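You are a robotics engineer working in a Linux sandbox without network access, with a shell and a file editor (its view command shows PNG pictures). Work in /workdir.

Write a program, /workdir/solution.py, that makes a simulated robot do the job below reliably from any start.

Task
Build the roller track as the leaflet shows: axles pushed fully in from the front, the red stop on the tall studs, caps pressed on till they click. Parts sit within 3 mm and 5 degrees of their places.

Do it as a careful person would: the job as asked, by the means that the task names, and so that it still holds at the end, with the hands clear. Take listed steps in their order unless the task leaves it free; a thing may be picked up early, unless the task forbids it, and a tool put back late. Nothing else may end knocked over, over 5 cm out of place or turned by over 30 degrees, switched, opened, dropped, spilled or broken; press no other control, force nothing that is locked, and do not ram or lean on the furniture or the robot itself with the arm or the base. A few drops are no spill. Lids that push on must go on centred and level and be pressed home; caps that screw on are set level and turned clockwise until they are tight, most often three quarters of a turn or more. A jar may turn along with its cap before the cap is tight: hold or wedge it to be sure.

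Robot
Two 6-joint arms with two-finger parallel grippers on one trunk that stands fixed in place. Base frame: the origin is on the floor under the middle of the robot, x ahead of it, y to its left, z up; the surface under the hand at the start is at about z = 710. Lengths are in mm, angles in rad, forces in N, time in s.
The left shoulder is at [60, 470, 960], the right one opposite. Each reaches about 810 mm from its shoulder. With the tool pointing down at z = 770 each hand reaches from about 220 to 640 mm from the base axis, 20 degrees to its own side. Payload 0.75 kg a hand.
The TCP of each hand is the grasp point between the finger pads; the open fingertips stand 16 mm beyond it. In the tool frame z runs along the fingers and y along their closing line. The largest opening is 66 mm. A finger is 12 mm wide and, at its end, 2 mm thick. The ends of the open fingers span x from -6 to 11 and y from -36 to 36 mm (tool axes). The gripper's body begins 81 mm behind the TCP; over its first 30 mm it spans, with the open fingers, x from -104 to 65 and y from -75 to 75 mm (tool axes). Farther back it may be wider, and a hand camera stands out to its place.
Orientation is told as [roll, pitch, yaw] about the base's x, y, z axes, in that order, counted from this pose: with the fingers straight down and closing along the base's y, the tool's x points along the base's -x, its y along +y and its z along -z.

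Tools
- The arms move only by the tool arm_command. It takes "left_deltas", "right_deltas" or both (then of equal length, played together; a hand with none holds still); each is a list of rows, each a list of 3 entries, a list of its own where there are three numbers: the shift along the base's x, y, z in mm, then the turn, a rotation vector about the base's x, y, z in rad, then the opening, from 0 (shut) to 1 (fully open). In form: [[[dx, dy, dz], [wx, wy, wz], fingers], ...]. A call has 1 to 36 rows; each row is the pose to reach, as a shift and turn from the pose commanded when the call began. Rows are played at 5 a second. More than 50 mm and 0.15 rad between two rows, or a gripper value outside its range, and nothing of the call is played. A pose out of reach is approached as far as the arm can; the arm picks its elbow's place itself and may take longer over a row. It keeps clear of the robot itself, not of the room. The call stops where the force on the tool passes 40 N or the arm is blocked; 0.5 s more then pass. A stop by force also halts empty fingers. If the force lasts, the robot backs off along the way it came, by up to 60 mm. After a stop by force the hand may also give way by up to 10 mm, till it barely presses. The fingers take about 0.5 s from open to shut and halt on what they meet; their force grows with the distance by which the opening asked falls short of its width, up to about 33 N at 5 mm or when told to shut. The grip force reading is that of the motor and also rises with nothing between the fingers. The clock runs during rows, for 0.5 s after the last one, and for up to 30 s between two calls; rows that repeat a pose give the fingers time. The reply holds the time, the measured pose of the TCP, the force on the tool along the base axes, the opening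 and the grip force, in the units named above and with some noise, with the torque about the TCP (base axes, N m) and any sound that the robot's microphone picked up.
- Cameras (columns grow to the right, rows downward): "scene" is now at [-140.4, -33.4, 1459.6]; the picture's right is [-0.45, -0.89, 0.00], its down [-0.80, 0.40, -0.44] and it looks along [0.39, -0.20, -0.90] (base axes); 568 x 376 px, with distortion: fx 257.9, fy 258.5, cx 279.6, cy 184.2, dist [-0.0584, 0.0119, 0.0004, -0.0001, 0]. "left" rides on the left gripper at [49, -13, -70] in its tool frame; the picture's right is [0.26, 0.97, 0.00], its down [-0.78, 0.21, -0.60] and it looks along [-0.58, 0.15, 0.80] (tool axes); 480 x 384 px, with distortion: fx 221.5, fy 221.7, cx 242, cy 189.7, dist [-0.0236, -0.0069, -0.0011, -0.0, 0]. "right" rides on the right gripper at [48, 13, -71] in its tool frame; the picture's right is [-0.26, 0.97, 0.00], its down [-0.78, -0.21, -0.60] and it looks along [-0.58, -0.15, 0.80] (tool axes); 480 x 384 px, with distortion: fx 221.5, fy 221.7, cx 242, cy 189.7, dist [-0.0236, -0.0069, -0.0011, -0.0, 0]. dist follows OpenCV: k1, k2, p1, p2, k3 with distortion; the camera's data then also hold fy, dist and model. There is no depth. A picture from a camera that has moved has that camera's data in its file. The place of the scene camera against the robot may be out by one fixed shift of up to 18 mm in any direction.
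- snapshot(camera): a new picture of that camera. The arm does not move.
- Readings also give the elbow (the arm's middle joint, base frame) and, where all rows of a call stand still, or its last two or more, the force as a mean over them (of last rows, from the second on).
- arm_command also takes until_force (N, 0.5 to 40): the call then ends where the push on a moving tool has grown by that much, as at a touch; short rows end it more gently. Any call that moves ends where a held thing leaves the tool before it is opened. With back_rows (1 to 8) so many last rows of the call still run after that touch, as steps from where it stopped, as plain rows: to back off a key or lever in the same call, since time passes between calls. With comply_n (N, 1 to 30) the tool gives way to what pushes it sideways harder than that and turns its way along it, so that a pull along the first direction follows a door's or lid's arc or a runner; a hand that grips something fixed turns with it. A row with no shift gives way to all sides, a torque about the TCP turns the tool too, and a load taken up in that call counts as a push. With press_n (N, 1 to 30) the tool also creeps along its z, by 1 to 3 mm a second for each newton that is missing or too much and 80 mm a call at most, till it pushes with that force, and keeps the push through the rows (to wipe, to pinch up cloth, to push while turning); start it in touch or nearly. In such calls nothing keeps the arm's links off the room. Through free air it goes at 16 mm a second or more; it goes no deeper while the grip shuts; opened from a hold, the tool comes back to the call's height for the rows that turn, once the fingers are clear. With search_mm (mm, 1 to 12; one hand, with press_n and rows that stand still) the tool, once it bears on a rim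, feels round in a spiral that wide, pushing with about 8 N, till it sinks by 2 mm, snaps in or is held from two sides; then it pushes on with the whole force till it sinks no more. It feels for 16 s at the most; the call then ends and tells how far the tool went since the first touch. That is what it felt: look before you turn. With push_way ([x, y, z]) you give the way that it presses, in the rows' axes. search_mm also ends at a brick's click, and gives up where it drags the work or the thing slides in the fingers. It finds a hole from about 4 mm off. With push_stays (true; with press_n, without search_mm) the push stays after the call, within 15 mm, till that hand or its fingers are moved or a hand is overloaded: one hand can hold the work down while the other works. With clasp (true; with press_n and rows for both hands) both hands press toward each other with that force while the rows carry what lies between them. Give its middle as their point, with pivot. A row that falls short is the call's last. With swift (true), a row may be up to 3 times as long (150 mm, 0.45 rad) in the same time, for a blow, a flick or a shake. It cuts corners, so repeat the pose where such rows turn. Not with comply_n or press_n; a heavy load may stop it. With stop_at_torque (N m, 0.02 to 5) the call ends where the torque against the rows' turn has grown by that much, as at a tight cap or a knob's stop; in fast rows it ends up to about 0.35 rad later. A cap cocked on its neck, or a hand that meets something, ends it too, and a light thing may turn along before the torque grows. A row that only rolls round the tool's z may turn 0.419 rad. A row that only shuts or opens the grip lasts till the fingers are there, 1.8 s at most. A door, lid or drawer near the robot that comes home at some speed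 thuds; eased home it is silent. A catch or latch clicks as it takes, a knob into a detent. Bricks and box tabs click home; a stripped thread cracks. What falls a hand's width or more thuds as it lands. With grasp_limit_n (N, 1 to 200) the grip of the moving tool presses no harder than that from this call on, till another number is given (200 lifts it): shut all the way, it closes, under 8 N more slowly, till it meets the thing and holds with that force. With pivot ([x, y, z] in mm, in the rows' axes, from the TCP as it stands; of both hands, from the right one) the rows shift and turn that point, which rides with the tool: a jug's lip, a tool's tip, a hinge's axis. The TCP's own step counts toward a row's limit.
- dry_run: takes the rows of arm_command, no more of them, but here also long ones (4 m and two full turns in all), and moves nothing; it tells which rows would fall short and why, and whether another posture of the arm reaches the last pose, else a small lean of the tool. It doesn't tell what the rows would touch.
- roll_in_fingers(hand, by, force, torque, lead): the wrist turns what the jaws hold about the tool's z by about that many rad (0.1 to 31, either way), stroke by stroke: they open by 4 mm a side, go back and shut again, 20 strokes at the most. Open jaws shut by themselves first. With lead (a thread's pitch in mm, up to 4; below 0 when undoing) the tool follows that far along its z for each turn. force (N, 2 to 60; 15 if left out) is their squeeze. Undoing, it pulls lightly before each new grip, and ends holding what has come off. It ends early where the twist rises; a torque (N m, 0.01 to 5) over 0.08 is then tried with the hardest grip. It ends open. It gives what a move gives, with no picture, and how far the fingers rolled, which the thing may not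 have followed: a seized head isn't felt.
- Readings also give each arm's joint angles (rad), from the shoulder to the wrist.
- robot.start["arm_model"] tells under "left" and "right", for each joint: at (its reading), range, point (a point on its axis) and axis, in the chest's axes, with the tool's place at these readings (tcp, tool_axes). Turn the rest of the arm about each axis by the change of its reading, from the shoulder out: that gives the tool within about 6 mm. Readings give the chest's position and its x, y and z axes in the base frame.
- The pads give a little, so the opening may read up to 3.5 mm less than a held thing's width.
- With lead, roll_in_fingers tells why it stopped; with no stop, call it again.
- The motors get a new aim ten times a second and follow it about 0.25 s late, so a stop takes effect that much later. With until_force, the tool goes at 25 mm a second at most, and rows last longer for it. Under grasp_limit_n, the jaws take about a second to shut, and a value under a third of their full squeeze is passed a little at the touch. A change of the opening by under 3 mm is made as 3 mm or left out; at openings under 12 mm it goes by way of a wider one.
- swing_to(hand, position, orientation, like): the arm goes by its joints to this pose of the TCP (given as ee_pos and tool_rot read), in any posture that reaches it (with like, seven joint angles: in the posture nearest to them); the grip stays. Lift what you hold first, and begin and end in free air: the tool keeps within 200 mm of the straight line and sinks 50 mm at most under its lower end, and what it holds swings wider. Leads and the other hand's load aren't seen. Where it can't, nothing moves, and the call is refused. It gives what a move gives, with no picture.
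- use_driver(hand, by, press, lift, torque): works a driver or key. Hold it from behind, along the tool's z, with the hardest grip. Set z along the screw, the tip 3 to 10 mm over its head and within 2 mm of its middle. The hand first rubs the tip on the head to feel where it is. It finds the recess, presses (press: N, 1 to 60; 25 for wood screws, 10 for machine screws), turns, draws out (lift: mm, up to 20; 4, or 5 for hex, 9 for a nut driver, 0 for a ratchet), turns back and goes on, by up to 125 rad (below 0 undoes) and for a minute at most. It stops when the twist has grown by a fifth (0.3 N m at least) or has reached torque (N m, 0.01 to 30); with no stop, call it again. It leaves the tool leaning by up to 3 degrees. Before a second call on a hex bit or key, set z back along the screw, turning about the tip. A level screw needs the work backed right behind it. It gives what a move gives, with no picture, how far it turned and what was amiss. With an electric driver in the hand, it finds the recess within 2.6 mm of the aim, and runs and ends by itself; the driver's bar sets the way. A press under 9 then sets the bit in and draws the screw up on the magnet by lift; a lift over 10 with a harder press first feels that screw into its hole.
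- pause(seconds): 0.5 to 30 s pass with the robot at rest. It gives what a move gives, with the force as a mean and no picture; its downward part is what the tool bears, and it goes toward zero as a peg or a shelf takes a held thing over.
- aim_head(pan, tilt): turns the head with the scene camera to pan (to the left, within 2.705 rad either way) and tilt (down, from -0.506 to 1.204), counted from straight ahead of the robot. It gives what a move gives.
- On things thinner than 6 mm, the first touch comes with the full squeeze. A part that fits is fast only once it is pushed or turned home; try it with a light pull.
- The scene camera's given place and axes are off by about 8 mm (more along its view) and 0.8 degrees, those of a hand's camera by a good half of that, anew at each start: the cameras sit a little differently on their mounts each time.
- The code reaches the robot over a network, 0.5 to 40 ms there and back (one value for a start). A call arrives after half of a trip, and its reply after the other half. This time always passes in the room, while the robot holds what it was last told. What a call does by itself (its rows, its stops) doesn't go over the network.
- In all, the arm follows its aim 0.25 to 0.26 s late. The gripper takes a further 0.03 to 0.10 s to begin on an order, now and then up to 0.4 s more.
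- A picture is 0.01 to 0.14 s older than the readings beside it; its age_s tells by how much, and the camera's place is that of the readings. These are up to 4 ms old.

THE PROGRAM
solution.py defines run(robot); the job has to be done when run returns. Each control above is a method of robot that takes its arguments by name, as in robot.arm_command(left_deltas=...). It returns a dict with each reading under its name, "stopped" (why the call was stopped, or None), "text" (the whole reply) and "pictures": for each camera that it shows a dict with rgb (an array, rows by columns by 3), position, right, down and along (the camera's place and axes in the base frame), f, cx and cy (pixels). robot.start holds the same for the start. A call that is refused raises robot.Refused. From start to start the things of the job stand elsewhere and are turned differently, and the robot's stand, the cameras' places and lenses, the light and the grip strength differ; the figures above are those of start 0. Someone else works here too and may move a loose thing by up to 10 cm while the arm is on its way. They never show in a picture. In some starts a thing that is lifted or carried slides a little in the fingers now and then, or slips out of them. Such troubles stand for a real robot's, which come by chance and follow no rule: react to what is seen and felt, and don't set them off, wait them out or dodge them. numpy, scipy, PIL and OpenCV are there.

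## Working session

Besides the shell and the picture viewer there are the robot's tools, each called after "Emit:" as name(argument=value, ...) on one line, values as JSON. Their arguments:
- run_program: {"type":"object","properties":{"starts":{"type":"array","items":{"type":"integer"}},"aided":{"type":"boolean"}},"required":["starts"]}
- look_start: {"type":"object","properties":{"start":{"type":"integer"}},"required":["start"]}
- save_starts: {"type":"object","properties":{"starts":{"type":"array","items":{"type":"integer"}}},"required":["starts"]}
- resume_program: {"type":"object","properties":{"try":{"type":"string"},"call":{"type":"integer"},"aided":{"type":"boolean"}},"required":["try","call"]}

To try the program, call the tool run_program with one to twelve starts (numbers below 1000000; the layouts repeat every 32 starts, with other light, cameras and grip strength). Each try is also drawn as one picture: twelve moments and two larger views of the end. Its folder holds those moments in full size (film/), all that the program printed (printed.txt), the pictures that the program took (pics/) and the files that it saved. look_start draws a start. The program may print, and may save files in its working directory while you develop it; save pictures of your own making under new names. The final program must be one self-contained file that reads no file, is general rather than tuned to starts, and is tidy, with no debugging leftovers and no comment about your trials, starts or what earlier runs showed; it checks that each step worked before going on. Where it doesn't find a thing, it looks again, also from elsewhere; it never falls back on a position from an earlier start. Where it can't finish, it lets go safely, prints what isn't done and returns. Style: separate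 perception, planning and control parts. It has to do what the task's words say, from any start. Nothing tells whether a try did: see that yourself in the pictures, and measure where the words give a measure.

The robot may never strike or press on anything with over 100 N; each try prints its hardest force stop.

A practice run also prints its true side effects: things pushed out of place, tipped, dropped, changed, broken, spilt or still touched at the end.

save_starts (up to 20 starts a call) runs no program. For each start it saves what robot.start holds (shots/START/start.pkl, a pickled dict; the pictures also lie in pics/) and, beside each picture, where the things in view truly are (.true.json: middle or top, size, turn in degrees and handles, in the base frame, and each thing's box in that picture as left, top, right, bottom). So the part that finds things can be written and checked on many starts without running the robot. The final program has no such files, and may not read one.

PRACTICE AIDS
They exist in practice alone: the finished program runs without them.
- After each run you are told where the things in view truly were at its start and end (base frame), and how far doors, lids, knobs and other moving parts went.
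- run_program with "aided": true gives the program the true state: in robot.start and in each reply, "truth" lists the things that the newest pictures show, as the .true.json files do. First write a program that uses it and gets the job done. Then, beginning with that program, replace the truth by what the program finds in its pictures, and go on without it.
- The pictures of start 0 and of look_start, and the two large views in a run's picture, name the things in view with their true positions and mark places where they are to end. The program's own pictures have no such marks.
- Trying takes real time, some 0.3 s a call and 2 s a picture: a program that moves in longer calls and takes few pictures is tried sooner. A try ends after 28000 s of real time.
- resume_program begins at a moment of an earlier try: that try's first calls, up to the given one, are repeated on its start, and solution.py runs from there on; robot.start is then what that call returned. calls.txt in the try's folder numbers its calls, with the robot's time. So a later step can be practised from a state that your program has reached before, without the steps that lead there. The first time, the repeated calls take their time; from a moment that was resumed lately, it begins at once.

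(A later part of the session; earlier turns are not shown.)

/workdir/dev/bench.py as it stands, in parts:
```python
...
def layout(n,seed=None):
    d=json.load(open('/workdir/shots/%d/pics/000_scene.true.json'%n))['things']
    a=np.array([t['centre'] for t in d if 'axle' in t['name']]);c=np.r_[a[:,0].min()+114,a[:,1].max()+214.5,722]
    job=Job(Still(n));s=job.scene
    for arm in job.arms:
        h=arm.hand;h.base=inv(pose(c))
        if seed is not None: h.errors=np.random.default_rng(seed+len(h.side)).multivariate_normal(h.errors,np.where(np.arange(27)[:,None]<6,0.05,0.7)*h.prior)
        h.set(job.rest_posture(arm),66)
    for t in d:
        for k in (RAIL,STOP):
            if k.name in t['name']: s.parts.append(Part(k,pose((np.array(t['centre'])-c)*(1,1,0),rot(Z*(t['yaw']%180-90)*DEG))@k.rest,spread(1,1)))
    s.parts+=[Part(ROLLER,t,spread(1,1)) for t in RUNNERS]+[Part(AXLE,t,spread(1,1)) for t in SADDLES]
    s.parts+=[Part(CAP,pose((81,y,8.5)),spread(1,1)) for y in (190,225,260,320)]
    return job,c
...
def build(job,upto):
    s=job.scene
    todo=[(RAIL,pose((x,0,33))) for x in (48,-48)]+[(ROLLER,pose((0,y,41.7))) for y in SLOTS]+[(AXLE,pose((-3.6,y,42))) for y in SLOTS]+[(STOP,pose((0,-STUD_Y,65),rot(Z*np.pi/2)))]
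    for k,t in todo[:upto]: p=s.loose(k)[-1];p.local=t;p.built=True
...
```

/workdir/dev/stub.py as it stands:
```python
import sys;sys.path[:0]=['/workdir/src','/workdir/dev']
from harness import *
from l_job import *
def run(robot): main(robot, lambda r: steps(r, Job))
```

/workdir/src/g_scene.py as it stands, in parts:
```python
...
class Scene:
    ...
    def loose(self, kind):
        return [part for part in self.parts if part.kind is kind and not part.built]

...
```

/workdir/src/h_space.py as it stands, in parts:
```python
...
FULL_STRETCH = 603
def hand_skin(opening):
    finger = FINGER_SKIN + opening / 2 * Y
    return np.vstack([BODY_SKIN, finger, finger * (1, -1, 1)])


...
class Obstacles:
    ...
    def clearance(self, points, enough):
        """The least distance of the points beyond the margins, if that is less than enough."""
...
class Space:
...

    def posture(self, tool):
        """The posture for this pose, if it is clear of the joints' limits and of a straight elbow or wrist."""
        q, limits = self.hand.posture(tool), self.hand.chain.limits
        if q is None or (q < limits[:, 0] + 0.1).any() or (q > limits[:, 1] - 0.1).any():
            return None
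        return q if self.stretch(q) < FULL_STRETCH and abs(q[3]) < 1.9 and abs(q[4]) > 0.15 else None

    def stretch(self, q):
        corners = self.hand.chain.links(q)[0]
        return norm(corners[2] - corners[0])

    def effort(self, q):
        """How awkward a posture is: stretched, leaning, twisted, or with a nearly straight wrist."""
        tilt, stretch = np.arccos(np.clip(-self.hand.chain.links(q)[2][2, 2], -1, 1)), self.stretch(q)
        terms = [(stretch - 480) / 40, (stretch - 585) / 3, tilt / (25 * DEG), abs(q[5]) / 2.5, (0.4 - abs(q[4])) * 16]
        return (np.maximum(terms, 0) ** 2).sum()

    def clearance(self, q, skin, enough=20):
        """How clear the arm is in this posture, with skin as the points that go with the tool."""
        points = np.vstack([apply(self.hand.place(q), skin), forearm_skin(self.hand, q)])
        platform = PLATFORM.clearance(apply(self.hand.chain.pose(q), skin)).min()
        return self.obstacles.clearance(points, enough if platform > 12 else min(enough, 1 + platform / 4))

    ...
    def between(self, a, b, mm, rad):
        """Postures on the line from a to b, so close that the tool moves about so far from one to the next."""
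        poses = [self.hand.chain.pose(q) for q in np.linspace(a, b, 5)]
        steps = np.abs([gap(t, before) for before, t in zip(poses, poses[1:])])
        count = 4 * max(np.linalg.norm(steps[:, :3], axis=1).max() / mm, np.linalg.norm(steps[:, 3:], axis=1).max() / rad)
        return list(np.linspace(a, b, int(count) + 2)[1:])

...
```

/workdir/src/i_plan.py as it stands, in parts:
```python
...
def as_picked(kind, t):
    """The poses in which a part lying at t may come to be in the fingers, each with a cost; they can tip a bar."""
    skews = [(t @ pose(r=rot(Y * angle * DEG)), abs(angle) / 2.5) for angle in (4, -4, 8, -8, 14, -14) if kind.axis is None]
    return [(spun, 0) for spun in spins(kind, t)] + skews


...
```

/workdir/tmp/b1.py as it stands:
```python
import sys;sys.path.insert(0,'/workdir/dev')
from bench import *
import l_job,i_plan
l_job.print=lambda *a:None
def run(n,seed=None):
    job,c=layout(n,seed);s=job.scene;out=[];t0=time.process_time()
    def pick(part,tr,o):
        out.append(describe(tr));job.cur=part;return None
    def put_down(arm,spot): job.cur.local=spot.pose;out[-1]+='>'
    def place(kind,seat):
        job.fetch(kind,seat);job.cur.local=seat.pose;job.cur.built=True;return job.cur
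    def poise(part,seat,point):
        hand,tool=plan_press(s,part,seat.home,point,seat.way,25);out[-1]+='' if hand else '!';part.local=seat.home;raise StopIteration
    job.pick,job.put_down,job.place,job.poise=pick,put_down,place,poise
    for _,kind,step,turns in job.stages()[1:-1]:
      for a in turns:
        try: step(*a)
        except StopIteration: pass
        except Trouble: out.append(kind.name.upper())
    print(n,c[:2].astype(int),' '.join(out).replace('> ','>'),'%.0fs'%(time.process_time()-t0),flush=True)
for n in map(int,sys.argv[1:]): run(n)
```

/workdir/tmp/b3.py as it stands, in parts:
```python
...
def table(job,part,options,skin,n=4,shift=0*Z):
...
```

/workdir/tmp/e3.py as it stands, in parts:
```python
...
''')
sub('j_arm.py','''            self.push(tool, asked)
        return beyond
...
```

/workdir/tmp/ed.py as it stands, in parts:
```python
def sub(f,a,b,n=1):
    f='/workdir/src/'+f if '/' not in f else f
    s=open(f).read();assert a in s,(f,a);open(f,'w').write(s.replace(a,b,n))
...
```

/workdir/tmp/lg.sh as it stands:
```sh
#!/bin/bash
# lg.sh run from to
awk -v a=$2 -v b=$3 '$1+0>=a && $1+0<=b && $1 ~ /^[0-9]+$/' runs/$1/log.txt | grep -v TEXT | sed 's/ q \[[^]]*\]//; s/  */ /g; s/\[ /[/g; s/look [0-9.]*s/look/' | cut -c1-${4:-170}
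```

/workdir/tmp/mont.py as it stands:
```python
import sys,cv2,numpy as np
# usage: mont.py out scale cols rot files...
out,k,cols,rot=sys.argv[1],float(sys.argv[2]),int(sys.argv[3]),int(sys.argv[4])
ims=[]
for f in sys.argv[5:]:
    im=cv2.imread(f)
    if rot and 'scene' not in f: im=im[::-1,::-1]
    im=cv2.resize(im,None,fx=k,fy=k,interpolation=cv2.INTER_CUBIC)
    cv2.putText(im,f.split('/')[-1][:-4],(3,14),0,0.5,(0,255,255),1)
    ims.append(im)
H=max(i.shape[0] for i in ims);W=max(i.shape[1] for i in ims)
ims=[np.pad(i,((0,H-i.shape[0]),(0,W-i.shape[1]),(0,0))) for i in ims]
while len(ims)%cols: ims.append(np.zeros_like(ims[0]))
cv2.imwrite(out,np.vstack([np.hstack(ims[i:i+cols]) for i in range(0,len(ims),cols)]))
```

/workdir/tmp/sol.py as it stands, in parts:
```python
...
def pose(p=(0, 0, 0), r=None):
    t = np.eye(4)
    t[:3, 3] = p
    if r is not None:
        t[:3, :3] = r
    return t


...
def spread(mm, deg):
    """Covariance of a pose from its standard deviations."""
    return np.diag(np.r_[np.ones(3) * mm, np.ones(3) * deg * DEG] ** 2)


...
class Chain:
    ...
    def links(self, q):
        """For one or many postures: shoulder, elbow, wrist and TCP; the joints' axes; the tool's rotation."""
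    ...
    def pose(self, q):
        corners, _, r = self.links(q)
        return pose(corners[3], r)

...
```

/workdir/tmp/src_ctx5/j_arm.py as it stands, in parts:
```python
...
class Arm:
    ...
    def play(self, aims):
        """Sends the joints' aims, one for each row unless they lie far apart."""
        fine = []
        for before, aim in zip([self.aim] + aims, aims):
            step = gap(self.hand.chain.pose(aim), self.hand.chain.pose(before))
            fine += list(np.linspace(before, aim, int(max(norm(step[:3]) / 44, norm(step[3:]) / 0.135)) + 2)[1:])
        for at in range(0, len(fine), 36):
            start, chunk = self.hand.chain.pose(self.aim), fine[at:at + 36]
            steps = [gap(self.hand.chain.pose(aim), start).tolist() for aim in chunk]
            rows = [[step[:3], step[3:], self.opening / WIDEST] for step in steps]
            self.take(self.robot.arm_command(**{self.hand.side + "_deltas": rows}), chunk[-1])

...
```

```bash
cd /workdir; cat > tmp/e1.py <<'E'
from ed import *
between('h_space.py','    def posture(self, tool):','    def stretch(self, q)','''    def leeway(self, q):
        """How far the joints are from their limits, at the least."""
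        return ((q[:, None] - self.hand.chain.limits) * (1, -1)).min()

    def posture(self, tool):
        """The posture for this pose, if it is clear of the joints' limits and of a straight elbow or wrist."""
        q = self.hand.posture(tool)
        if q is None or self.leeway(q) < 0 or self.stretch(q) > FULL_STRETCH or abs(q[3]) > 1.9 or abs(q[4]) < 0.15:
            return None
        return q

''')
between('h_space.py','        """How awkward a posture is','    def clearance(self, q, skin','''        """How awkward a posture is: stretched, leaning, twisted, near a limit, or with a nearly straight wrist."""
        tilt, stretch = np.arccos(np.clip(-self.hand.chain.links(q)[2][2, 2], -1, 1)), self.stretch(q)
        terms = [(stretch - 480) / 40, (stretch - 585) / 3, tilt / (25 * DEG), abs(q[5]) / 2.5, (abs(q[5]) - 2.8) * 20,
                 (0.1 - self.leeway(q)) * 40, (0.4 - abs(q[4])) * 12]
        return (np.maximum(terms, 0) ** 2).sum()

''')
sub('/workdir/dev/bench.py','pose((81,y,8.5)),spread(1,1)) for y in (190,225,260,320)]','pose((x,y,8.5)),spread(1,1)) for x,y in ((66.5,190.5),(80,224.6),(73.3,260),(80,320))]')
E
PYTHONPATH=$PYTHONPATH:tmp python3 tmp/e1.py; (python3 tmp/b1.py  3 9  > tmp/o1.txt 2>&1 &  python3 tmp/b1.py 19 7 > tmp/o2.txt 2>&1; wait); cat tmp/o1.txt tmp/o2.txt;  python3 - <<'E'
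import sys;sys.path[:0]=['/workdir/dev','/workdir/tmp']
from b3 import *
job,c=layout(3);build(job,15);s=job.scene;caps=s.loose(CAP);s.parts.remove(caps[2]);s.parts.remove(caps[3]);s.parts.remove(caps[1])
for p in caps[:1]: table(job,p,as_picked(CAP,p.world),hand_skin(30),6)
E
```

```text
3 [ 518 -205] r6 r2 r3 r8 l2>r4 l4>r5 l6>r6 l12>r8 r0 r0 r0 r0 r0 r1 r8 l10>r1 l12>r0 l18>r7 l22 54s
9 [ 518 -155] r8 r3 r7 l1>r8 l1>r9 l2>r10 l3>r12 l15 r1 r0 r0 r0 r1 r2 r11 l6>r1 l8>r1 l15 l10 50s
19 [ 518 -104] r11 r4 r13 l0>r14 l0>r16 l5>r13 l11 l10 r1 r0 r0 r1 r3 r5 r18 l5>r1 l6>r1 l9 l7 57s
7 [ 468 -204] r3 r2 r2 r5 r11 r12 l2>r4 l16 r1 r0 r0 r1 r1 r1 r4 r9 r16 l12 l8 19s
16.6 left [0.54, -0.45, -0.71] [-5.  0. 11.] 573 [0.76, 1.18, 0.86, -0.14, 0.32, 0.17] 2.5 board [ 8. 15. 16.] [ 76. 202.   2.]
24.0 left [0.35, -0.61, -0.71] [10.  0.  6.] 577 [0.67, 1.21, 0.81, 0.65, 0.45, 2.27] 2.5 board [ -1. -15.  16.] [ 80. 198.   2.]
26.0 left [0.54, -0.45, -0.71] [10.  0.  6.] 569 [0.76, 1.17, 0.9, -0.15, 0.29, -2.95] 2.5 board [-1. 15. 16.] [ 57. 179.   2.]
27.5 left [0.35, -0.61, -0.71] [-5.  0. 11.] 581 [0.67, 1.22, 0.77, 0.61, 0.47, -0.83] 2.5 board [ 8. 15. 16.] [ 80. 198.   2.]
28.1 right [0.66, 0.24, -0.71] [10.  0.  6.] 562 [0.81, 1.14, 0.97, -0.84, 0.44, -2.02] -10.8 orange [-34.  56. -77.] [  2. 107.  45.]
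29.8 right [0.66, 0.24, -0.71] [-5.  0. 11.] 565 [0.81, 1.15, 0.93, -0.79, 0.46, 1.07] -7.1 orange [ 36. -56. -77.] [  6. 108.  49.]
```

```bash
cd /workdir; cat > tmp/e1.py <<'E'
from ed import *
sub('j_arm.py','''        fine = []
''','''        fine, aims = [], list(np.clip(aims, *(self.hand.chain.limits + (0.004, -0.004)).T))
''')
E
PYTHONPATH=$PYTHONPATH:tmp python3 tmp/e1.py; cp dev/stub.py solution.py; python3 -m pyflakes src/l_job.py 2>/dev/null | grep -v "may be undefined\|import \*" | head
```

```text
(no output)
```

Emit:
run_program(starts=[35,51,37,41,34,38,33,42])

```text
start 35: the program ran to its end; ended at 1294 s after 1128 calls; force stops 0; side effects: none; picture: runs/023_start35/film.png
truly, at the start (base frame, mm): blue side rail middle [358.0, -205.0, 743.0], turned -90.0 degrees; blue side rail middle [406.0, -205.0, 743.0], turned -90.0 degrees; orange roller middle [389.0, 111.0, 737.0], turned -90.0 degrees; headed axle middle [404.0, -420.0, 734.0], turned -90.0 degrees; orange roller middle [389.0, 53.0, 737.0], turned -90.0 degrees; headed axle middle [404.0, -470.0, 734.0], turned -90.0 degrees; orange roller middle [388.0, -5.0, 737.0], turned -90.0 degrees; headed axle middle [404.0, -520.0, 734.0], turned -90.0 degrees; orange roller middle [501.0, 111.0, 737.0], turned -90.0 degrees; headed axle middle [556.0, -420.0, 734.0], turned -90.0 degrees; orange roller middle [501.0, 53.0, 737.0], turned -90.0 degrees; headed axle middle [556.0, -470.0, 734.0], turned -90.0 degrees; orange roller middle [500.0, -5.0, 737.0], turned -90.0 degrees; headed axle middle [556.0, -520.0, 734.0], turned -90.0 degrees; red end stop middle [621.0, -205.0, 733.0], turned -90.0 degrees; yellow stud cap middle [599.0, 115.0, 730.0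], turned -90.0 degrees
truly, at the end (base frame, mm): blue side rail middle [471.0, -205.0, 755.0], turned -90.0 degrees; blue side rail middle [567.0, -205.0, 755.0], turned -90.0 degrees; orange roller middle [520.0, -226.0, 763.0], turned -90.0 degrees; headed axle middle [515.0, -142.0, 764.0], turned -90.0 degrees; orange roller middle [520.0, -268.0, 763.0], turned -90.0 degrees; headed axle middle [515.0, -268.0, 764.0], turned -90.0 degrees; orange roller middle [520.0, -310.0, 763.0], turned -89.0 degrees; headed axle middle [515.0, -310.0, 764.0], turned -89.0 degrees; orange roller middle [520.0, -184.0, 763.0], turned -90.0 degrees; headed axle middle [515.0, -100.0, 764.0], turned -90.0 degrees; orange roller middle [520.0, -142.0, 763.0], turned -90.0 degrees; headed axle middle [515.0, -226.0, 764.0], turned -90.0 degrees; orange roller middle [520.0, -100.0, 763.0], turned -90.0 degrees; headed axle middle [515.0, -184.0, 764.0], turned -90.0 degrees; red end stop middle [519.0, -348.0, 787.0], turned -179.0 degrees; yellow stud cap middle [567.0, -348.0, 807.0], turned -151.0 degrees
FAILED 19 no cap can be brought to its place

start 51: the program ran to its end; ended at 122 s after 96 calls; force stops 0; side effects: rt rail1 on the floor; picture: runs/023_start51/film.png
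truly, at the start (base frame, mm): blue side rail middle [358.0, -105.0, 743.0], turned -90.0 degrees; blue side rail middle [317.0, -22.0, 743.0], turned 91.0 degrees; orange roller middle [389.0, 211.0, 737.0], turned -90.0 degrees; headed axle middle [404.0, -320.0, 734.0], turned -90.0 degrees; orange roller middle [389.0, 153.0, 737.0], turned -90.0 degrees; headed axle middle [404.0, -370.0, 734.0], turned -90.0 degrees; orange roller middle [389.0, 95.0, 737.0], turned -90.0 degrees; headed axle middle [404.0, -420.0, 734.0], turned -90.0 degrees; orange roller middle [501.0, 211.0, 737.0], turned -90.0 degrees; headed axle middle [556.0, -320.0, 734.0], turned -90.0 degrees; orange roller middle [501.0, 153.0, 737.0], turned -90.0 degrees; headed axle middle [556.0, -370.0, 734.0], turned -90.0 degrees; orange roller middle [501.0, 95.0, 737.0], turned -90.0 degrees; headed axle middle [556.0, -420.0, 734.0], turned -90.0 degrees; red end stop middle [621.0, -105.0, 733.0], turned -90.0 degrees; yellow stud cap middle [581.0, 230.0, 730.0], turned 175.0 degrees
truly, at the end (base frame, mm): blue side rail middle [575.0, -90.0, 755.0], turned -91.0 degrees; blue side rail middle [-23.0, -1345.0, 7.0], turned 11.0 degrees; orange roller middle [389.0, 211.0, 737.0], turned -90.0 degrees; headed axle middle [404.0, -320.0, 734.0], turned -90.0 degrees; orange roller middle [389.0, 153.0, 737.0], turned -90.0 degrees; headed axle middle [404.0, -370.0, 734.0], turned -90.0 degrees; orange roller middle [389.0, 95.0, 737.0], turned -90.0 degrees; headed axle middle [404.0, -420.0, 734.0], turned -90.0 degrees; orange roller middle [501.0, 211.0, 737.0], turned -90.0 degrees; headed axle middle [556.0, -320.0, 734.0], turned -90.0 degrees; orange roller middle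 [501.0, 153.0, 737.0], turned -90.0 degrees; headed axle middle [556.0, -370.0, 734.0], turned -90.0 degrees; orange roller middle [501.0, 95.0, 737.0], turned -90.0 degrees; headed axle middle [556.0, -420.0, 734.0], turned -90.0 degrees; red end stop middle [621.0, -105.0, 733.0], turned -90.0 degrees; yellow stud cap middle [599.0, 167.0, 730.0], turned -90.0 degrees
FAILED 1 no rail can be brought to its place

start 37: the program ran to its end; ended at 1267 s after 1137 calls; force stops 0; side effects: none; picture: runs/023_start37/film.png
truly, at the start (base frame, mm): blue side rail middle [308.0, -105.0, 743.0], turned -90.0 degrees; blue side rail middle [356.0, -105.0, 743.0], turned -90.0 degrees; orange roller middle [339.0, 211.0, 737.0], turned -90.0 degrees; headed axle middle [354.0, -320.0, 734.0], turned -90.0 degrees; orange roller middle [339.0, 153.0, 737.0], turned -90.0 degrees; headed axle middle [354.0, -370.0, 734.0], turned -90.0 degrees; orange roller middle [339.0, 95.0, 737.0], turned -90.0 degrees; headed axle middle [354.0, -420.0, 734.0], turned -90.0 degrees; orange roller middle [451.0, 211.0, 737.0], turned -90.0 degrees; headed axle middle [506.0, -320.0, 734.0], turned -90.0 degrees; orange roller middle [451.0, 153.0, 737.0], turned -90.0 degrees; headed axle middle [506.0, -370.0, 734.0], turned -90.0 degrees; orange roller middle [451.0, 95.0, 737.0], turned -90.0 degrees; headed axle middle [506.0, -420.0, 734.0], turned -90.0 degrees; red end stop middle [562.0, -120.0, 733.0], turned 92.0 degrees; yellow stud cap middle [540.0, 203.0, 730.0], turned -17.0 degrees
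truly, at the end (base frame, mm): blue side rail middle [421.0, -104.0, 755.0], turned -90.0 degrees; blue side rail middle [517.0, -104.0, 755.0], turned -90.0 degrees; orange roller middle [470.0, -83.0, 763.0], turned 90.0 degrees; headed axle middle [465.0, -42.0, 764.0], turned -90.0 degrees; orange roller middle [470.0, -42.0, 763.0], turned 90.0 degrees; headed axle middle [465.0, -83.0, 764.0], turned -90.0 degrees; orange roller middle [470.0, -209.0, 763.0], turned -90.0 degrees; headed axle middle [465.0, 1.0, 764.0], turned -90.0 degrees; orange roller middle [470.0, -167.0, 763.0], turned -90.0 degrees; headed axle middle [465.0, -125.0, 764.0], turned -90.0 degrees; orange roller middle [470.0, -125.0, 763.0], turned -90.0 degrees; headed axle middle [465.0, -167.0, 764.0], turned -90.0 degrees; orange roller middle [470.0, 1.0, 763.0], turned -90.0 degrees; headed axle middle [465.0, -209.0, 764.0], turned -90.0 degrees; red end stop middle [468.0, -248.0, 787.0], turned 0.0 degrees; yellow stud cap middle [517.0, -248.0, 807.0], turned -87.0 degrees

start 41: the program ran to its end; ended at 272 s after 172 calls; force stops 0; side effects: rt rail1 is still touched; picture: runs/023_start41/film.png
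truly, at the start (base frame, mm): blue side rail middle [358.0, -155.0, 743.0], turned -90.0 degrees; blue side rail middle [406.0, -155.0, 743.0], turned -90.0 degrees; orange roller middle [389.0, 161.0, 737.0], turned -90.0 degrees; headed axle middle [404.0, -370.0, 734.0], turned -90.0 degrees; orange roller middle [389.0, 103.0, 737.0], turned -90.0 degrees; headed axle middle [404.0, -420.0, 734.0], turned -90.0 degrees; orange roller middle [389.0, 45.0, 737.0], turned -90.0 degrees; headed axle middle [404.0, -470.0, 734.0], turned -90.0 degrees; orange roller middle [501.0, 161.0, 737.0], turned -90.0 degrees; headed axle middle [556.0, -370.0, 734.0], turned -90.0 degrees; orange roller middle [501.0, 103.0, 737.0], turned -90.0 degrees; headed axle middle [556.0, -420.0, 734.0], turned -90.0 degrees; orange roller middle [501.0, 45.0, 737.0], turned -90.0 degrees; headed axle middle [556.0, -470.0, 734.0], turned -90.0 degrees; red end stop middle [621.0, -155.0, 733.0], turned -90.0 degrees; yellow stud cap middle [599.0, 165.0, 730.0], turned -90.0 degrees
truly, at the end (base frame, mm): blue side rail middle [359.0, -156.0, 743.0], turned -90.0 degrees; blue side rail middle [424.0, -194.0, 747.0], turned -89.0 degrees; orange roller middle [389.0, 160.0, 737.0], turned -90.0 degrees; headed axle middle [404.0, -371.0, 734.0], turned -90.0 degrees; orange roller middle [389.0, 102.0, 737.0], turned -90.0 degrees; headed axle middle [404.0, -420.0, 734.0], turned -90.0 degrees; orange roller middle [389.0, 44.0, 737.0], turned -90.0 degrees; headed axle middle [404.0, -470.0, 734.0], turned -90.0 degrees; orange roller middle [501.0, 160.0, 737.0], turned -90.0 degrees; headed axle middle [556.0, -370.0, 734.0], turned -90.0 degrees; orange roller middle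 [501.0, 102.0, 737.0], turned -90.0 degrees; headed axle middle [556.0, -420.0, 734.0], turned -90.0 degrees; orange roller middle [501.0, 44.0, 737.0], turned -90.0 degrees; headed axle middle [556.0, -470.0, 734.0], turned -90.0 degrees; red end stop middle [622.0, -156.0, 733.0], turned -90.0 degrees; yellow stud cap middle [599.0, 164.0, 730.0], turned -90.0 degrees
FAILED 1 the right arm was stopped: stopped in row 2 (right hand): the arm was blocked; t

start 34: the program ran to its end; ended at 1034 s after 949 calls; force stops 0; side effects: none; picture: runs/023_start34/film.png
truly, at the start (base frame, mm): blue side rail middle [259.0, -255.0, 743.0], turned -90.0 degrees; blue side rail middle [307.0, -255.0, 743.0], turned -90.0 degrees; orange roller middle [289.0, 61.0, 737.0], turned -90.0 degrees; headed axle middle [304.0, -469.0, 734.0], turned -90.0 degrees; orange roller middle [289.0, 3.0, 737.0], turned -90.0 degrees; headed axle middle [304.0, -519.0, 734.0], turned -90.0 degrees; orange roller middle [289.0, -55.0, 737.0], turned -90.0 degrees; headed axle middle [304.0, -569.0, 734.0], turned -90.0 degrees; orange roller middle [401.0, 61.0, 737.0], turned -90.0 degrees; headed axle middle [456.0, -469.0, 734.0], turned -90.0 degrees; orange roller middle [401.0, 3.0, 737.0], turned -90.0 degrees; headed axle middle [456.0, -519.0, 734.0], turned -90.0 degrees; orange roller middle [401.0, -55.0, 737.0], turned -90.0 degrees; headed axle middle [456.0, -569.0, 734.0], turned -90.0 degrees; red end stop middle [522.0, -255.0, 733.0], turned -90.0 degrees; yellow stud cap middle [492.0, 81.0, 730.0], turned 31.0 degrees
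truly, at the end (base frame, mm): blue side rail middle [371.0, -255.0, 755.0], turned -90.0 degrees; blue side rail middle [467.0, -255.0, 755.0], turned -90.0 degrees; orange roller middle [420.0, -233.0, 763.0], turned -90.0 degrees; headed axle middle [415.0, -359.0, 764.0], turned -90.0 degrees; orange roller middle [420.0, -317.0, 763.0], turned -90.0 degrees; headed axle middle [415.0, -233.0, 764.0], turned -90.0 degrees; orange roller middle [420.0, -359.0, 763.0], turned -90.0 degrees; headed axle middle [415.0, -149.0, 764.0], turned -90.0 degrees; orange roller middle [420.0, -149.0, 763.0], turned -90.0 degrees; headed axle middle [415.0, -317.0, 764.0], turned -90.0 degrees; orange roller middle [420.0, -192.0, 763.0], turned -90.0 degrees; headed axle middle [415.0, -276.0, 764.0], turned -90.0 degrees; orange roller middle [420.0, -276.0, 763.0], turned -90.0 degrees; headed axle middle [415.0, -192.0, 764.0], turned -90.0 degrees; red end stop middle [418.0, -398.0, 787.0], turned 180.0 degrees; yellow stud cap middle [371.0, -112.0, 785.0], turned -17.0 degrees

start 38: the program ran to its end; ended at 171 s after 150 calls; force stops 1, the hardest at 40 N; side effects: rt rail0 is still touched; picture: runs/023_start38/film.png
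truly, at the start (base frame, mm): blue side rail middle [284.0, -132.0, 743.0], turned 89.0 degrees; blue side rail middle [356.0, -105.0, 743.0], turned -90.0 degrees; orange roller middle [339.0, 211.0, 737.0], turned -90.0 degrees; headed axle middle [354.0, -320.0, 734.0], turned -90.0 degrees; orange roller middle [339.0, 153.0, 737.0], turned -90.0 degrees; headed axle middle [354.0, -370.0, 734.0], turned -90.0 degrees; orange roller middle [339.0, 95.0, 737.0], turned -90.0 degrees; headed axle middle [354.0, -420.0, 734.0], turned -90.0 degrees; orange roller middle [451.0, 211.0, 737.0], turned -90.0 degrees; headed axle middle [506.0, -320.0, 734.0], turned -90.0 degrees; orange roller middle [451.0, 153.0, 737.0], turned -90.0 degrees; headed axle middle [506.0, -370.0, 734.0], turned -90.0 degrees; orange roller middle [451.0, 95.0, 737.0], turned -90.0 degrees; headed axle middle [506.0, -420.0, 734.0], turned -90.0 degrees; red end stop middle [571.0, -105.0, 733.0], turned -90.0 degrees; yellow stud cap middle [549.0, 215.0, 730.0], turned -90.0 degrees
truly, at the end (base frame, mm): blue side rail middle [515.0, -107.0, 795.0], turned -90.0 degrees; blue side rail middle [356.0, -105.0, 743.0], turned -90.0 degrees; orange roller middle [339.0, 211.0, 737.0], turned -90.0 degrees; headed axle middle [354.0, -320.0, 734.0], turned -90.0 degrees; orange roller middle [339.0, 153.0, 737.0], turned -90.0 degrees; headed axle middle [354.0, -370.0, 734.0], turned -90.0 degrees; orange roller middle [339.0, 95.0, 737.0], turned -90.0 degrees; headed axle middle [354.0, -420.0, 734.0], turned -90.0 degrees; orange roller middle [451.0, 211.0, 737.0], turned -90.0 degrees; headed axle middle [506.0, -320.0, 734.0], turned -90.0 degrees; orange roller middle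 [451.0, 153.0, 737.0], turned -90.0 degrees; headed axle middle [506.0, -370.0, 734.0], turned -90.0 degrees; orange roller middle [451.0, 95.0, 737.0], turned -90.0 degrees; headed axle middle [506.0, -420.0, 734.0], turned -90.0 degrees; red end stop middle [571.0, -105.0, 733.0], turned -90.0 degrees; yellow stud cap middle [549.0, 215.0, 730.0], turned -90.0 degrees
FAILED 1 no clear way was found

start 33: the program ran to its end; ended at 1287 s after 1344 calls; force stops 0; side effects: none; picture: runs/023_start33/film.png
truly, at the start (base frame, mm): blue side rail middle [259.0, -105.0, 743.0], turned -90.0 degrees; blue side rail middle [307.0, -105.0, 743.0], turned -90.0 degrees; orange roller middle [289.0, 211.0, 737.0], turned -90.0 degrees; headed axle middle [304.0, -319.0, 734.0], turned -90.0 degrees; orange roller middle [289.0, 153.0, 737.0], turned -90.0 degrees; headed axle middle [304.0, -369.0, 734.0], turned -90.0 degrees; orange roller middle [289.0, 95.0, 737.0], turned -90.0 degrees; headed axle middle [304.0, -419.0, 734.0], turned -90.0 degrees; orange roller middle [401.0, 211.0, 737.0], turned -90.0 degrees; headed axle middle [456.0, -319.0, 734.0], turned -90.0 degrees; orange roller middle [401.0, 153.0, 737.0], turned -90.0 degrees; headed axle middle [456.0, -369.0, 734.0], turned -90.0 degrees; orange roller middle [401.0, 95.0, 737.0], turned -90.0 degrees; headed axle middle [456.0, -419.0, 734.0], turned -90.0 degrees; red end stop middle [522.0, -105.0, 733.0], turned -90.0 degrees; yellow stud cap middle [499.0, 215.0, 730.0], turned -90.0 degrees
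truly, at the end (base frame, mm): blue side rail middle [372.0, -105.0, 755.0], turned -90.0 degrees; blue side rail middle [468.0, -104.0, 755.0], turned -90.0 degrees; orange roller middle [420.0, -43.0, 762.0], turned -90.0 degrees; headed axle middle [285.0, -106.0, 728.0], turned 180.0 degrees; orange roller middle [421.0, -168.0, 763.0], turned -90.0 degrees; headed axle middle [305.0, -369.0, 734.0], turned -90.0 degrees; orange roller middle [421.0, -210.0, 763.0], turned -90.0 degrees; headed axle middle [416.0, -83.0, 764.0], turned -90.0 degrees; orange roller middle [421.0, -126.0, 763.0], turned 90.0 degrees; headed axle middle [416.0, -209.0, 764.0], turned -90.0 degrees; orange roller middle [421.0, -83.0, 763.0], turned -90.0 degrees; headed axle middle [416.0, -126.0, 764.0], turned -90.0 degrees; orange roller middle [420.0, 1.0, 762.0], turned -90.0 degrees; headed axle middle [416.0, -168.0, 764.0], turned -90.0 degrees; red end stop middle [522.0, -105.0, 733.0], turned -90.0 degrees; yellow stud cap middle [499.0, 215.0, 730.0], turned -90.0 degrees
FAILED 13 the axle would not go in

start 42: the program ran to its end; ended at 931 s after 835 calls; force stops 0; side effects: none; picture: runs/023_start42/film.png
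truly, at the start (base frame, mm): blue side rail middle [308.0, -55.0, 743.0], turned -90.0 degrees; blue side rail middle [356.0, -55.0, 743.0], turned -90.0 degrees; orange roller middle [339.0, 261.0, 737.0], turned -90.0 degrees; headed axle middle [354.0, -270.0, 734.0], turned -90.0 degrees; orange roller middle [339.0, 203.0, 737.0], turned -90.0 degrees; headed axle middle [354.0, -320.0, 734.0], turned -90.0 degrees; orange roller middle [339.0, 145.0, 737.0], turned -90.0 degrees; headed axle middle [354.0, -370.0, 734.0], turned -90.0 degrees; orange roller middle [451.0, 261.0, 737.0], turned -90.0 degrees; headed axle middle [506.0, -270.0, 734.0], turned -90.0 degrees; orange roller middle [451.0, 203.0, 737.0], turned -90.0 degrees; headed axle middle [506.0, -320.0, 734.0], turned -90.0 degrees; orange roller middle [451.0, 145.0, 737.0], turned -90.0 degrees; headed axle middle [506.0, -370.0, 734.0], turned -90.0 degrees; red end stop middle [571.0, -55.0, 733.0], turned -90.0 degrees; yellow stud cap middle [549.0, 265.0, 730.0], turned -90.0 degrees
truly, at the end (base frame, mm): blue side rail middle [517.0, -55.0, 755.0], turned -90.0 degrees; blue side rail middle [421.0, -55.0, 755.0], turned -90.0 degrees; orange roller middle [470.0, -118.0, 763.0], turned 91.0 degrees; headed axle middle [465.0, 50.0, 764.0], turned -90.0 degrees; orange roller middle [470.0, -160.0, 763.0], turned -90.0 degrees; headed axle middle [465.0, -34.0, 764.0], turned -90.0 degrees; orange roller middle [470.0, 8.0, 763.0], turned -90.0 degrees; headed axle middle [465.0, 8.0, 764.0], turned -89.0 degrees; orange roller middle [470.0, -76.0, 763.0], turned 90.0 degrees; headed axle middle [465.0, -76.0, 764.0], turned -90.0 degrees; orange roller middle [470.0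, -34.0, 763.0], turned -90.0 degrees; headed axle middle [465.0, -118.0, 764.0], turned -89.0 degrees; orange roller middle [470.0, 50.0, 763.0], turned -90.0 degrees; headed axle middle [464.0, -160.0, 764.0], turned -90.0 degrees; red end stop middle [545.0, -4.0, 733.0], turned -88.0 degrees; yellow stud cap middle [549.0, 265.0, 730.0], turned -90.0 degrees
FAILED 15 no stop can be brought to its place
```

```bash
cd /workdir; cat > tmp/tr.sh <<'E'
#!/bin/bash
# tr.sh run [n]: troubles
grep "TROUBLE\|STOPPED\|BLOCKED\|FAILED\|Traceback\|Error" runs/$1/log.txt | sed 's/  */ /g; s/\[ /[/g' | cut -c1-${3:-110} | head -${2:-12}
E
chmod +x tmp/tr.sh; for s in 35 51 37 41 34 38 42; do echo "-- $s"; tmp/tr.sh 023_start$s 7; done
```

```text
-- 35
 514 610.5 BLOCKED axle 104 0 [10.7 3.3 -2.7]
 523 617.5 BLOCKED axle 104 1 [10.2 2.3 -2.8]
 535 625.5 BLOCKED axle 104 2 [11.4 3.2 -2. ]
 544 632.5 BLOCKED axle 104 3 [9.5 3.7 -2.2]
 553 639.5 BLOCKED axle 104 4 [10.2 2.1 -1.2]
 554 640.6 TROUBLE 0 the axle would not go in
 566 649.6 BLOCKED axle 104 0 [9.3 2. -1.6]
-- 51
 24 44.6 TROUBLE 0 the rail has moved
 77 96.0 TROUBLE 1 the rail did not stay in its place
 79 100.8 TROUBLE 2 the rail has moved
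 79 100.8 TROUBLE 3 no rail can be brought to its place
 80 104.1 TROUBLE 4 no clear way was found
 80 104.1 TROUBLE 5 no rail can be brought to its place
 80 104.1 TROUBLE 6 no rail can be brought to its place
-- 37
 659 731.2 BLOCKED axle 104 0 [5.7 4.2 -1.5]
 668 738.4 BLOCKED axle 104 1 [7.5 5.2 -1. ]
 677 745.5 BLOCKED axle 104 2 [8. 5.5 -1.3]
 689 753.8 BLOCKED axle 104 3 [6.4 4.9 -1.1]
 698 761.2 BLOCKED axle 104 4 [6.7 5.3 -1.9]
 699 762.4 TROUBLE 0 the axle would not go in
 711 771.9 BLOCKED axle 104 0 [5.9 6.5 -1.4]
-- 41
 24 41.7 TROUBLE 0 the rail has moved
 27 50.8 TROUBLE 1 the rail has moved
 47 79.2 STOPPED arm_command stopped in row 5 (right hand): the arm was blocked; the commanded pose is now the
 48 80.3 TROUBLE 2 the right arm was stopped: stopped in row 5 (right hand): the arm was blocked; the commande
 49 81.8 STOPPED arm_command stopped in row 3 (right hand): the arm was blocked; the commanded pose is now the
 49 81.8 TROUBLE 3 the right arm was stopped: stopped in row 3 (right hand): the arm was blocked; the commande
 51 83.6 STOPPED swing_to stopped (right hand): the arm was blocked; the commanded pose is now the measured on
-- 34
 62 82.8 BLOCKED rail 52.2 0 [0.8 1.4 0.8]
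 109 122.5 BLOCKED rail 52.2 0 [-0.3 -0.1 0.3]
 152 171.2 BLOCKED roller 28.3 0 [-0.9 0.4 -3.3]
-- 38
 72 84.8 TROUBLE 0 the rail would not go down
 91 111.8 BLOCKED rail 74.2 0 [-2. -1.4 -0.1]
 100 119.3 BLOCKED rail 74.2 1 [0.6 0.7 -1.7]
 109 126.7 BLOCKED rail 74.2 2 [-2.6 -0.6 -1.7]
 118 134.1 BLOCKED rail 74.2 3 [-2.1 -1.2 0.2]
 134 149.6 STOPPED arm_command stopped in row 6 (right hand): the force on the tool passed its limit at 40 N (
 135 152.1 STOPPED arm_command stopped in row 9 (right hand): the arm was blocked; the commanded pose is now t
-- 42
 129 167.2 BLOCKED roller 28.3 0 [5.7 -5.6 -4.2]
 464 501.0 BLOCKED axle 104 0 [8.5 4.3 -1.2]
 476 509.4 BLOCKED axle 104 1 [8.6 5.7 -2.2]
 485 516.5 BLOCKED axle 104 2 [8.6 5.1 -2.5]
 494 523.7 BLOCKED axle 104 3 [8. 5.4 -1.2]
 503 530.8 BLOCKED axle 104 4 [9.3 5.6 -2.1]
 504 532.2 TROUBLE 0 the axle would not go in
```

```bash
cd /workdir; tmp/lg.sh 023_start51 22 70 175 | grep -v "keys" | head -60
```

```text
 22 37.7 == checkpoint survey; resume call 22 cpu 13
 22 37.7 === step 1 rail [48]
 22 37.7 fetch 7.9 right [-189.7 86.4 20.7] [-112. 0. 21.]
 23 44.6 move r 24 miss [-1.3 -0.4 0.3 0. -0.1 -0. ] F [-3.1, -6.5, 2.0] w 66.0
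 24 44.6 look kit 861/0.23 r [5.8 14.3 -11.1 -0.6 -2.4 -0.9]
 24 44.6 target rail 170/0.18 [0. -0. -0.]
 24 44.6 relocate rail 170 0.18 -> 127 0.82 score 0.72 [-22.5 3.3 -2. ] [-0.2 -0.7 -12.4]
 24 44.6 TROUBLE 0 the rail has moved
 24 44.6 fetch 12.7 right [-160.6 -0.1 20.5] None
 25 48.3 move r 13 miss [0.5 -0.8 1.8 0. -0.3 -0.1] F [5.0, 4.3, -3.5] w 66.0
 26 48.3 look kit 692/0.42 r [-2.7 -5.8 -4.3 -2.5 -2.2 0.7]
 26 48.3 target rail 159/0.78 [0.8 0.1 0.4]
 27 49.4 move r 2 miss [1.1 -3. 1.4 -0.3 -0.2 -0.1] F [-4.3, -5.6, 5.3] w 66.0
 28 49.4 look kit 598/0.38 r [-0.5 0.3 1.3 -1.2 -0.8 0.4]
 28 49.4 target rail 132/0.52 [0.7 0.3 0.7]
 29 50.6 move r 3 miss [0.1 -0.7 0.1 -0.1 0.1 -0.2] F [-3.5, -3.1, 3.0] w 26.0
 30 50.6 look kit 419/0.58 r [0.7 -0.3 0.1 -1.6 -0.8 0.2]
 30 50.6 close 137/0.91 [1.3 0.9 0.2]
 31 51.6 move r 2 miss [0.1 0.7 -0. 0. -0.3 -0. ] F [-3.1, -2.1, 2.9] w 26.0
 32 51.6 look kit 367/0.62 r [0.2 -0.5 -0.3 -0.8 -0.2 0. ]
 32 51.6 close 139/0.85 [0.5 0.2 -0.2]
 34 53.7 move r 3 miss [0.2 -1.7 -5.3 -0.2 0.2 -0.3] F [4.3, 3.1, -5.8] w 13.8
 35 53.7 look kit 513/0.51 r [0.2 0.2 -0.3 -0.3 -0.3 0.3] rail [0.1 -0.1 0. -0.6 -0.5 0. ] 128/0.87
 35 53.7 approach 10.2
 36 57.3 move r 14 miss [-0.3 -2.8 -0.9 -0.2 0.3 0.1] F [2.0, 1.7, -1.0] w 13.8
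 37 62.8 move l 21 miss [-0.4 0.3 0.7 0.3 -0.5 -0.2] F [-3.6, 7.2, 1.1] w 66.0
 39 62.8 look kit 1643/0.63 l [0.1 -0.9 1.1 -0.1 0.9 -0.4] r [-0. -0.4 -0.5 -0.5 -0.3 -1.2] rail [0.2 -0. -0.3 0.1 -0.1 0. ] 310/0.43
 40 64.0 move r 2 miss [-1.2 -2.3 -5.5 -0.5 0.6 0.1] F [-10.2, -5.7, -1.3] w 13.8
 42 64.0 look kit 1695/0.59 l [1. 0.5 0.5 -0. -0.1 0.1] r [0.7 0.2 1.2 -0. -0.1 -0.3] rail [0.2 -0. -0. 0. 0.1 0. ] 307/0.40
 42 64.0 relocate rail 307 0.4 -> 290 0.3 score 0.67 [-7.1 0.4 -3.8] [0.5 -0.4 0.5]
 43 65.1 move r 1 miss [1.5 -0.4 1.4 -0.1 -0.3 0. ] F [9.8, 5.5, -2.7] w 13.8
 45 65.1 look kit 1668/0.63 l [0.1 0.2 -0.1 0.1 0. -0.1] r [-0.8 0.2 0.6 -0.2 -0.1 -0.2] rail [0. -0. 0. 0. 0.1 0. ] 302/0.45
 46 66.0 move r 1 miss [-2. -0.9 -3.7 -0.4 0.3 0.2] F [-2.5, 0.4, -0.9] w 13.8
 48 66.0 look kit 1681/0.61 l [-0.2 0.2 -0.6 0.1 0.1 -0. ] r [0.4 -0. -0.3 0. -0.1 -0.2] rail [-0.1 0. 0. -0. -0.1 -0. ] 311/0.39
 48 66.0 relocate rail 311 0.39 -> 270 0.29 score 0.61 [-24.6 0.3 7.6] [0.8 0.5 0.5]
 49 67.3 move r 1 miss [-0.1 -0.9 1.4 0.1 0.1 -0.3] F [7.9, 4.7, -4.7] w 13.8
 51 67.3 look kit 1663/0.62 l [-0. -0.1 -0. -0. -0. -0. ] r [-0.5 -0.1 0.1 -0.1 -0. -0.1] rail [-0.1 0. 0. -0. -0.1 -0. ] 307/0.40
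 52 68.3 move r 1 miss [-0.1 -1.4 1.8 -0.1 -0.4 0.1] F [-1.4, -1.0, -0.3] w 13.8
 54 68.3 look kit 1675/0.63 l [0. -0.1 -0. -0. -0. -0. ] r [0.4 0.1 0.8 0. -0.1 -0.1] rail [0.1 0. -0. 0. 0.1 0. ] 306/0.45
 55 73.2 move r 20 miss [-0.4 2. -3.2 0. 0.2 0.1] F [-10.3, -5.0, -1.6] w 13.8
 57 73.2 look kit 1658/0.60 l [-0. -0.3 0.6 -0.1 -0.1 -0. ] r [-0.1 0.5 0.2 -0.1 -0.2 -0.1] rail [-0.2 0. 0. -0. 0.1 -0.1] 297/0.38
 57 73.2 relocate rail 297 0.38 -> 267 0.22 score 0.62 [-17.8 0.2 11.5] [1. 2.9 0.1]
 58 74.5 move r 2 miss [-0.2 3.3 -0.4 0.3 -0.2 0.5] F [3.3, 2.9, 0.7] w 13.8
 60 74.5 look kit 1600/0.59 l [-0.3 0.3 -0.8 0.1 0.1 0. ] r [-0.1 -0.7 0.1 -0.1 -0.2 -0.1] rail [-0. 0. -0. -0. -0. -0.] 296/0.39
 60 74.5 relocate rail 296 0.39 -> 267 0.38 score 0.6 [-18.9 0.5 3.8] [-0.1 1.1 0.6]
 61 79.5 move r 20 miss [-0.9 2.7 -2.2 0.3 0.2 -0. ] F [3.1, 0.5, 1.0] w 13.8
 63 79.5 look kit 1567/0.59 l [-0. -0. -0.2 0. 0. -0. ] r [0.4 0.3 1.3 -0.2 -0.1 -0.3] rail [0.6 0. -0.3 0.4 0.5 0.1] 292/0.34
 63 79.5 relocate rail 292 0.34 -> 276 0.33 score 0.63 [-3. 0.4 -6.4] [-0.2 -2. 0.3]
 64 81.5 move r 6 miss [0.1 2.6 -0.5 0.3 -0.2 -0.4] F [-6.6, -2.0, 1.2] w 13.8
 66 81.5 look kit 1414/0.56 l [-0. 0. -0.1 0. 0. 0. ] r [0.3 0.2 0.3 -0.2 -0.1 -0.2] rail [-0.4 0. 0.7 0.2 -1.6 0.2] 207/0.51
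 67 82.5 move r 1 miss [0.5 2.2 -1.8 0.2 0.1 -0.6] F [-9.1, -4.0, -0.5] w 13.8
 69 82.5 look kit 1375/0.57 l [0. 0. -0.2 -0. 0. 0. ] r [-0.1 0.1 0.6 -0.2 -0.1 -0.1] rail [-0.1 0. -0.1 0. -0.2 0. ] 184/0.56
```

```bash
cd /workdir; for s in 51 41; do tmp/lg.sh 023_start$s 0 22 150 | grep "mount\|register\|look\|overview\| rail"; echo; done; ls runs/023_start51/fit | head -12 | tr '\n' ' '; python3 tmp/mont.py tmp/m.jpg 0.8 3 0 $(ls runs/023_start51/fit/* | sed -n '2,7p')
```

```text
 5 3.0 seek rail [-197.6 79.2 20.7] 0.72
 5 3.0 seek rail [-164. 7. 20.6] 0.46
 5 3.0 rail [-195.7 80.4 20.7] 39 0.46
 5 3.0 rail [-163.4 2. 20.6] 43 0.95
 5 3.0 overview True [524.4 -113.1 722. ] 9 4.5s
 7 10.6 mount left True [55.8 -11.4 -70.1] 1.3s
 8 10.6 register left True 1228/0.83 [6.5 -7.6 1.9 0.5 -0.9 -1.4] 1.1s
 10 15.9 look kit 1356/0.87 l [0.8 0.1 -0.3 0.1 -0.4 0.3]
 12 18.3 look kit 1237/0.81 l [-0.5 -0.1 -1. 0.1 0.1 -0.2]
 15 26.2 mount right True [52.5 13.9 -71.2] 1.3s
 16 26.2 register right True 1134/0.56 [23.1 -20.4 16.9 3.2 6.3 -0.2] 1.6s
 18 31.1 look kit 846/0.38 r [0.2 2. -7.6 -0.6 0.6 0.5]
 20 33.3 look kit 1208/0.78 r [-16.9 11.5 -8.6 -1.7 -4.1 0.6]
 22 37.7 === step 1 rail [48]

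 5 2.8 seek rail [-159.3 -4.9 20.9] 0.67
 5 2.8 seek rail [-111.6 -3.4 20.7] 0.62
 5 2.8 rail [-161.3 -2.6 20.9] 53 0.98
 5 2.8 rail [-113.5 -1.8 20.7] 51 0.92
 5 2.8 overview True [527.8 -151. 722. ] 9 3.9s
 7 10.3 mount left True [49.5 -9.1 -69.5] 1.3s
 8 10.3 register left True 1201/0.95 [9.6 1.6 2.7 -0.9 -1.7 -1.5] 1.2s
 10 15.1 look kit 1026/0.98 l [0.7 0.3 1. -0.1 -0.2 0.2]
 12 17.9 look kit 1480/0.95 l [-1. -0.3 0. -0.2 0.1 -0.1]
 15 24.8 mount right True [45.2 19.7 -66.1] 1.4s
 16 24.8 register right True 1048/0.48 [23.1 -1.9 16.2 2.2 3.5 2.4] 1.6s
 18 30.3 look kit 889/0.35 r [8. -0.2 -1.4 -0.1 0.4 -0.4]
 20 32.6 look kit 1253/0.74 r [-14.8 10.2 -9.3 -2. -3.8 1.7]
 22 36.5 === step 1 rail [48]

0005.jpg 0008.jpg 0010.jpg 0012.jpg 0016.jpg 0018.jpg 0020.jpg 0024.jpg 0026.jpg 0028.jpg 0030.jpg 0032.jpg 
```

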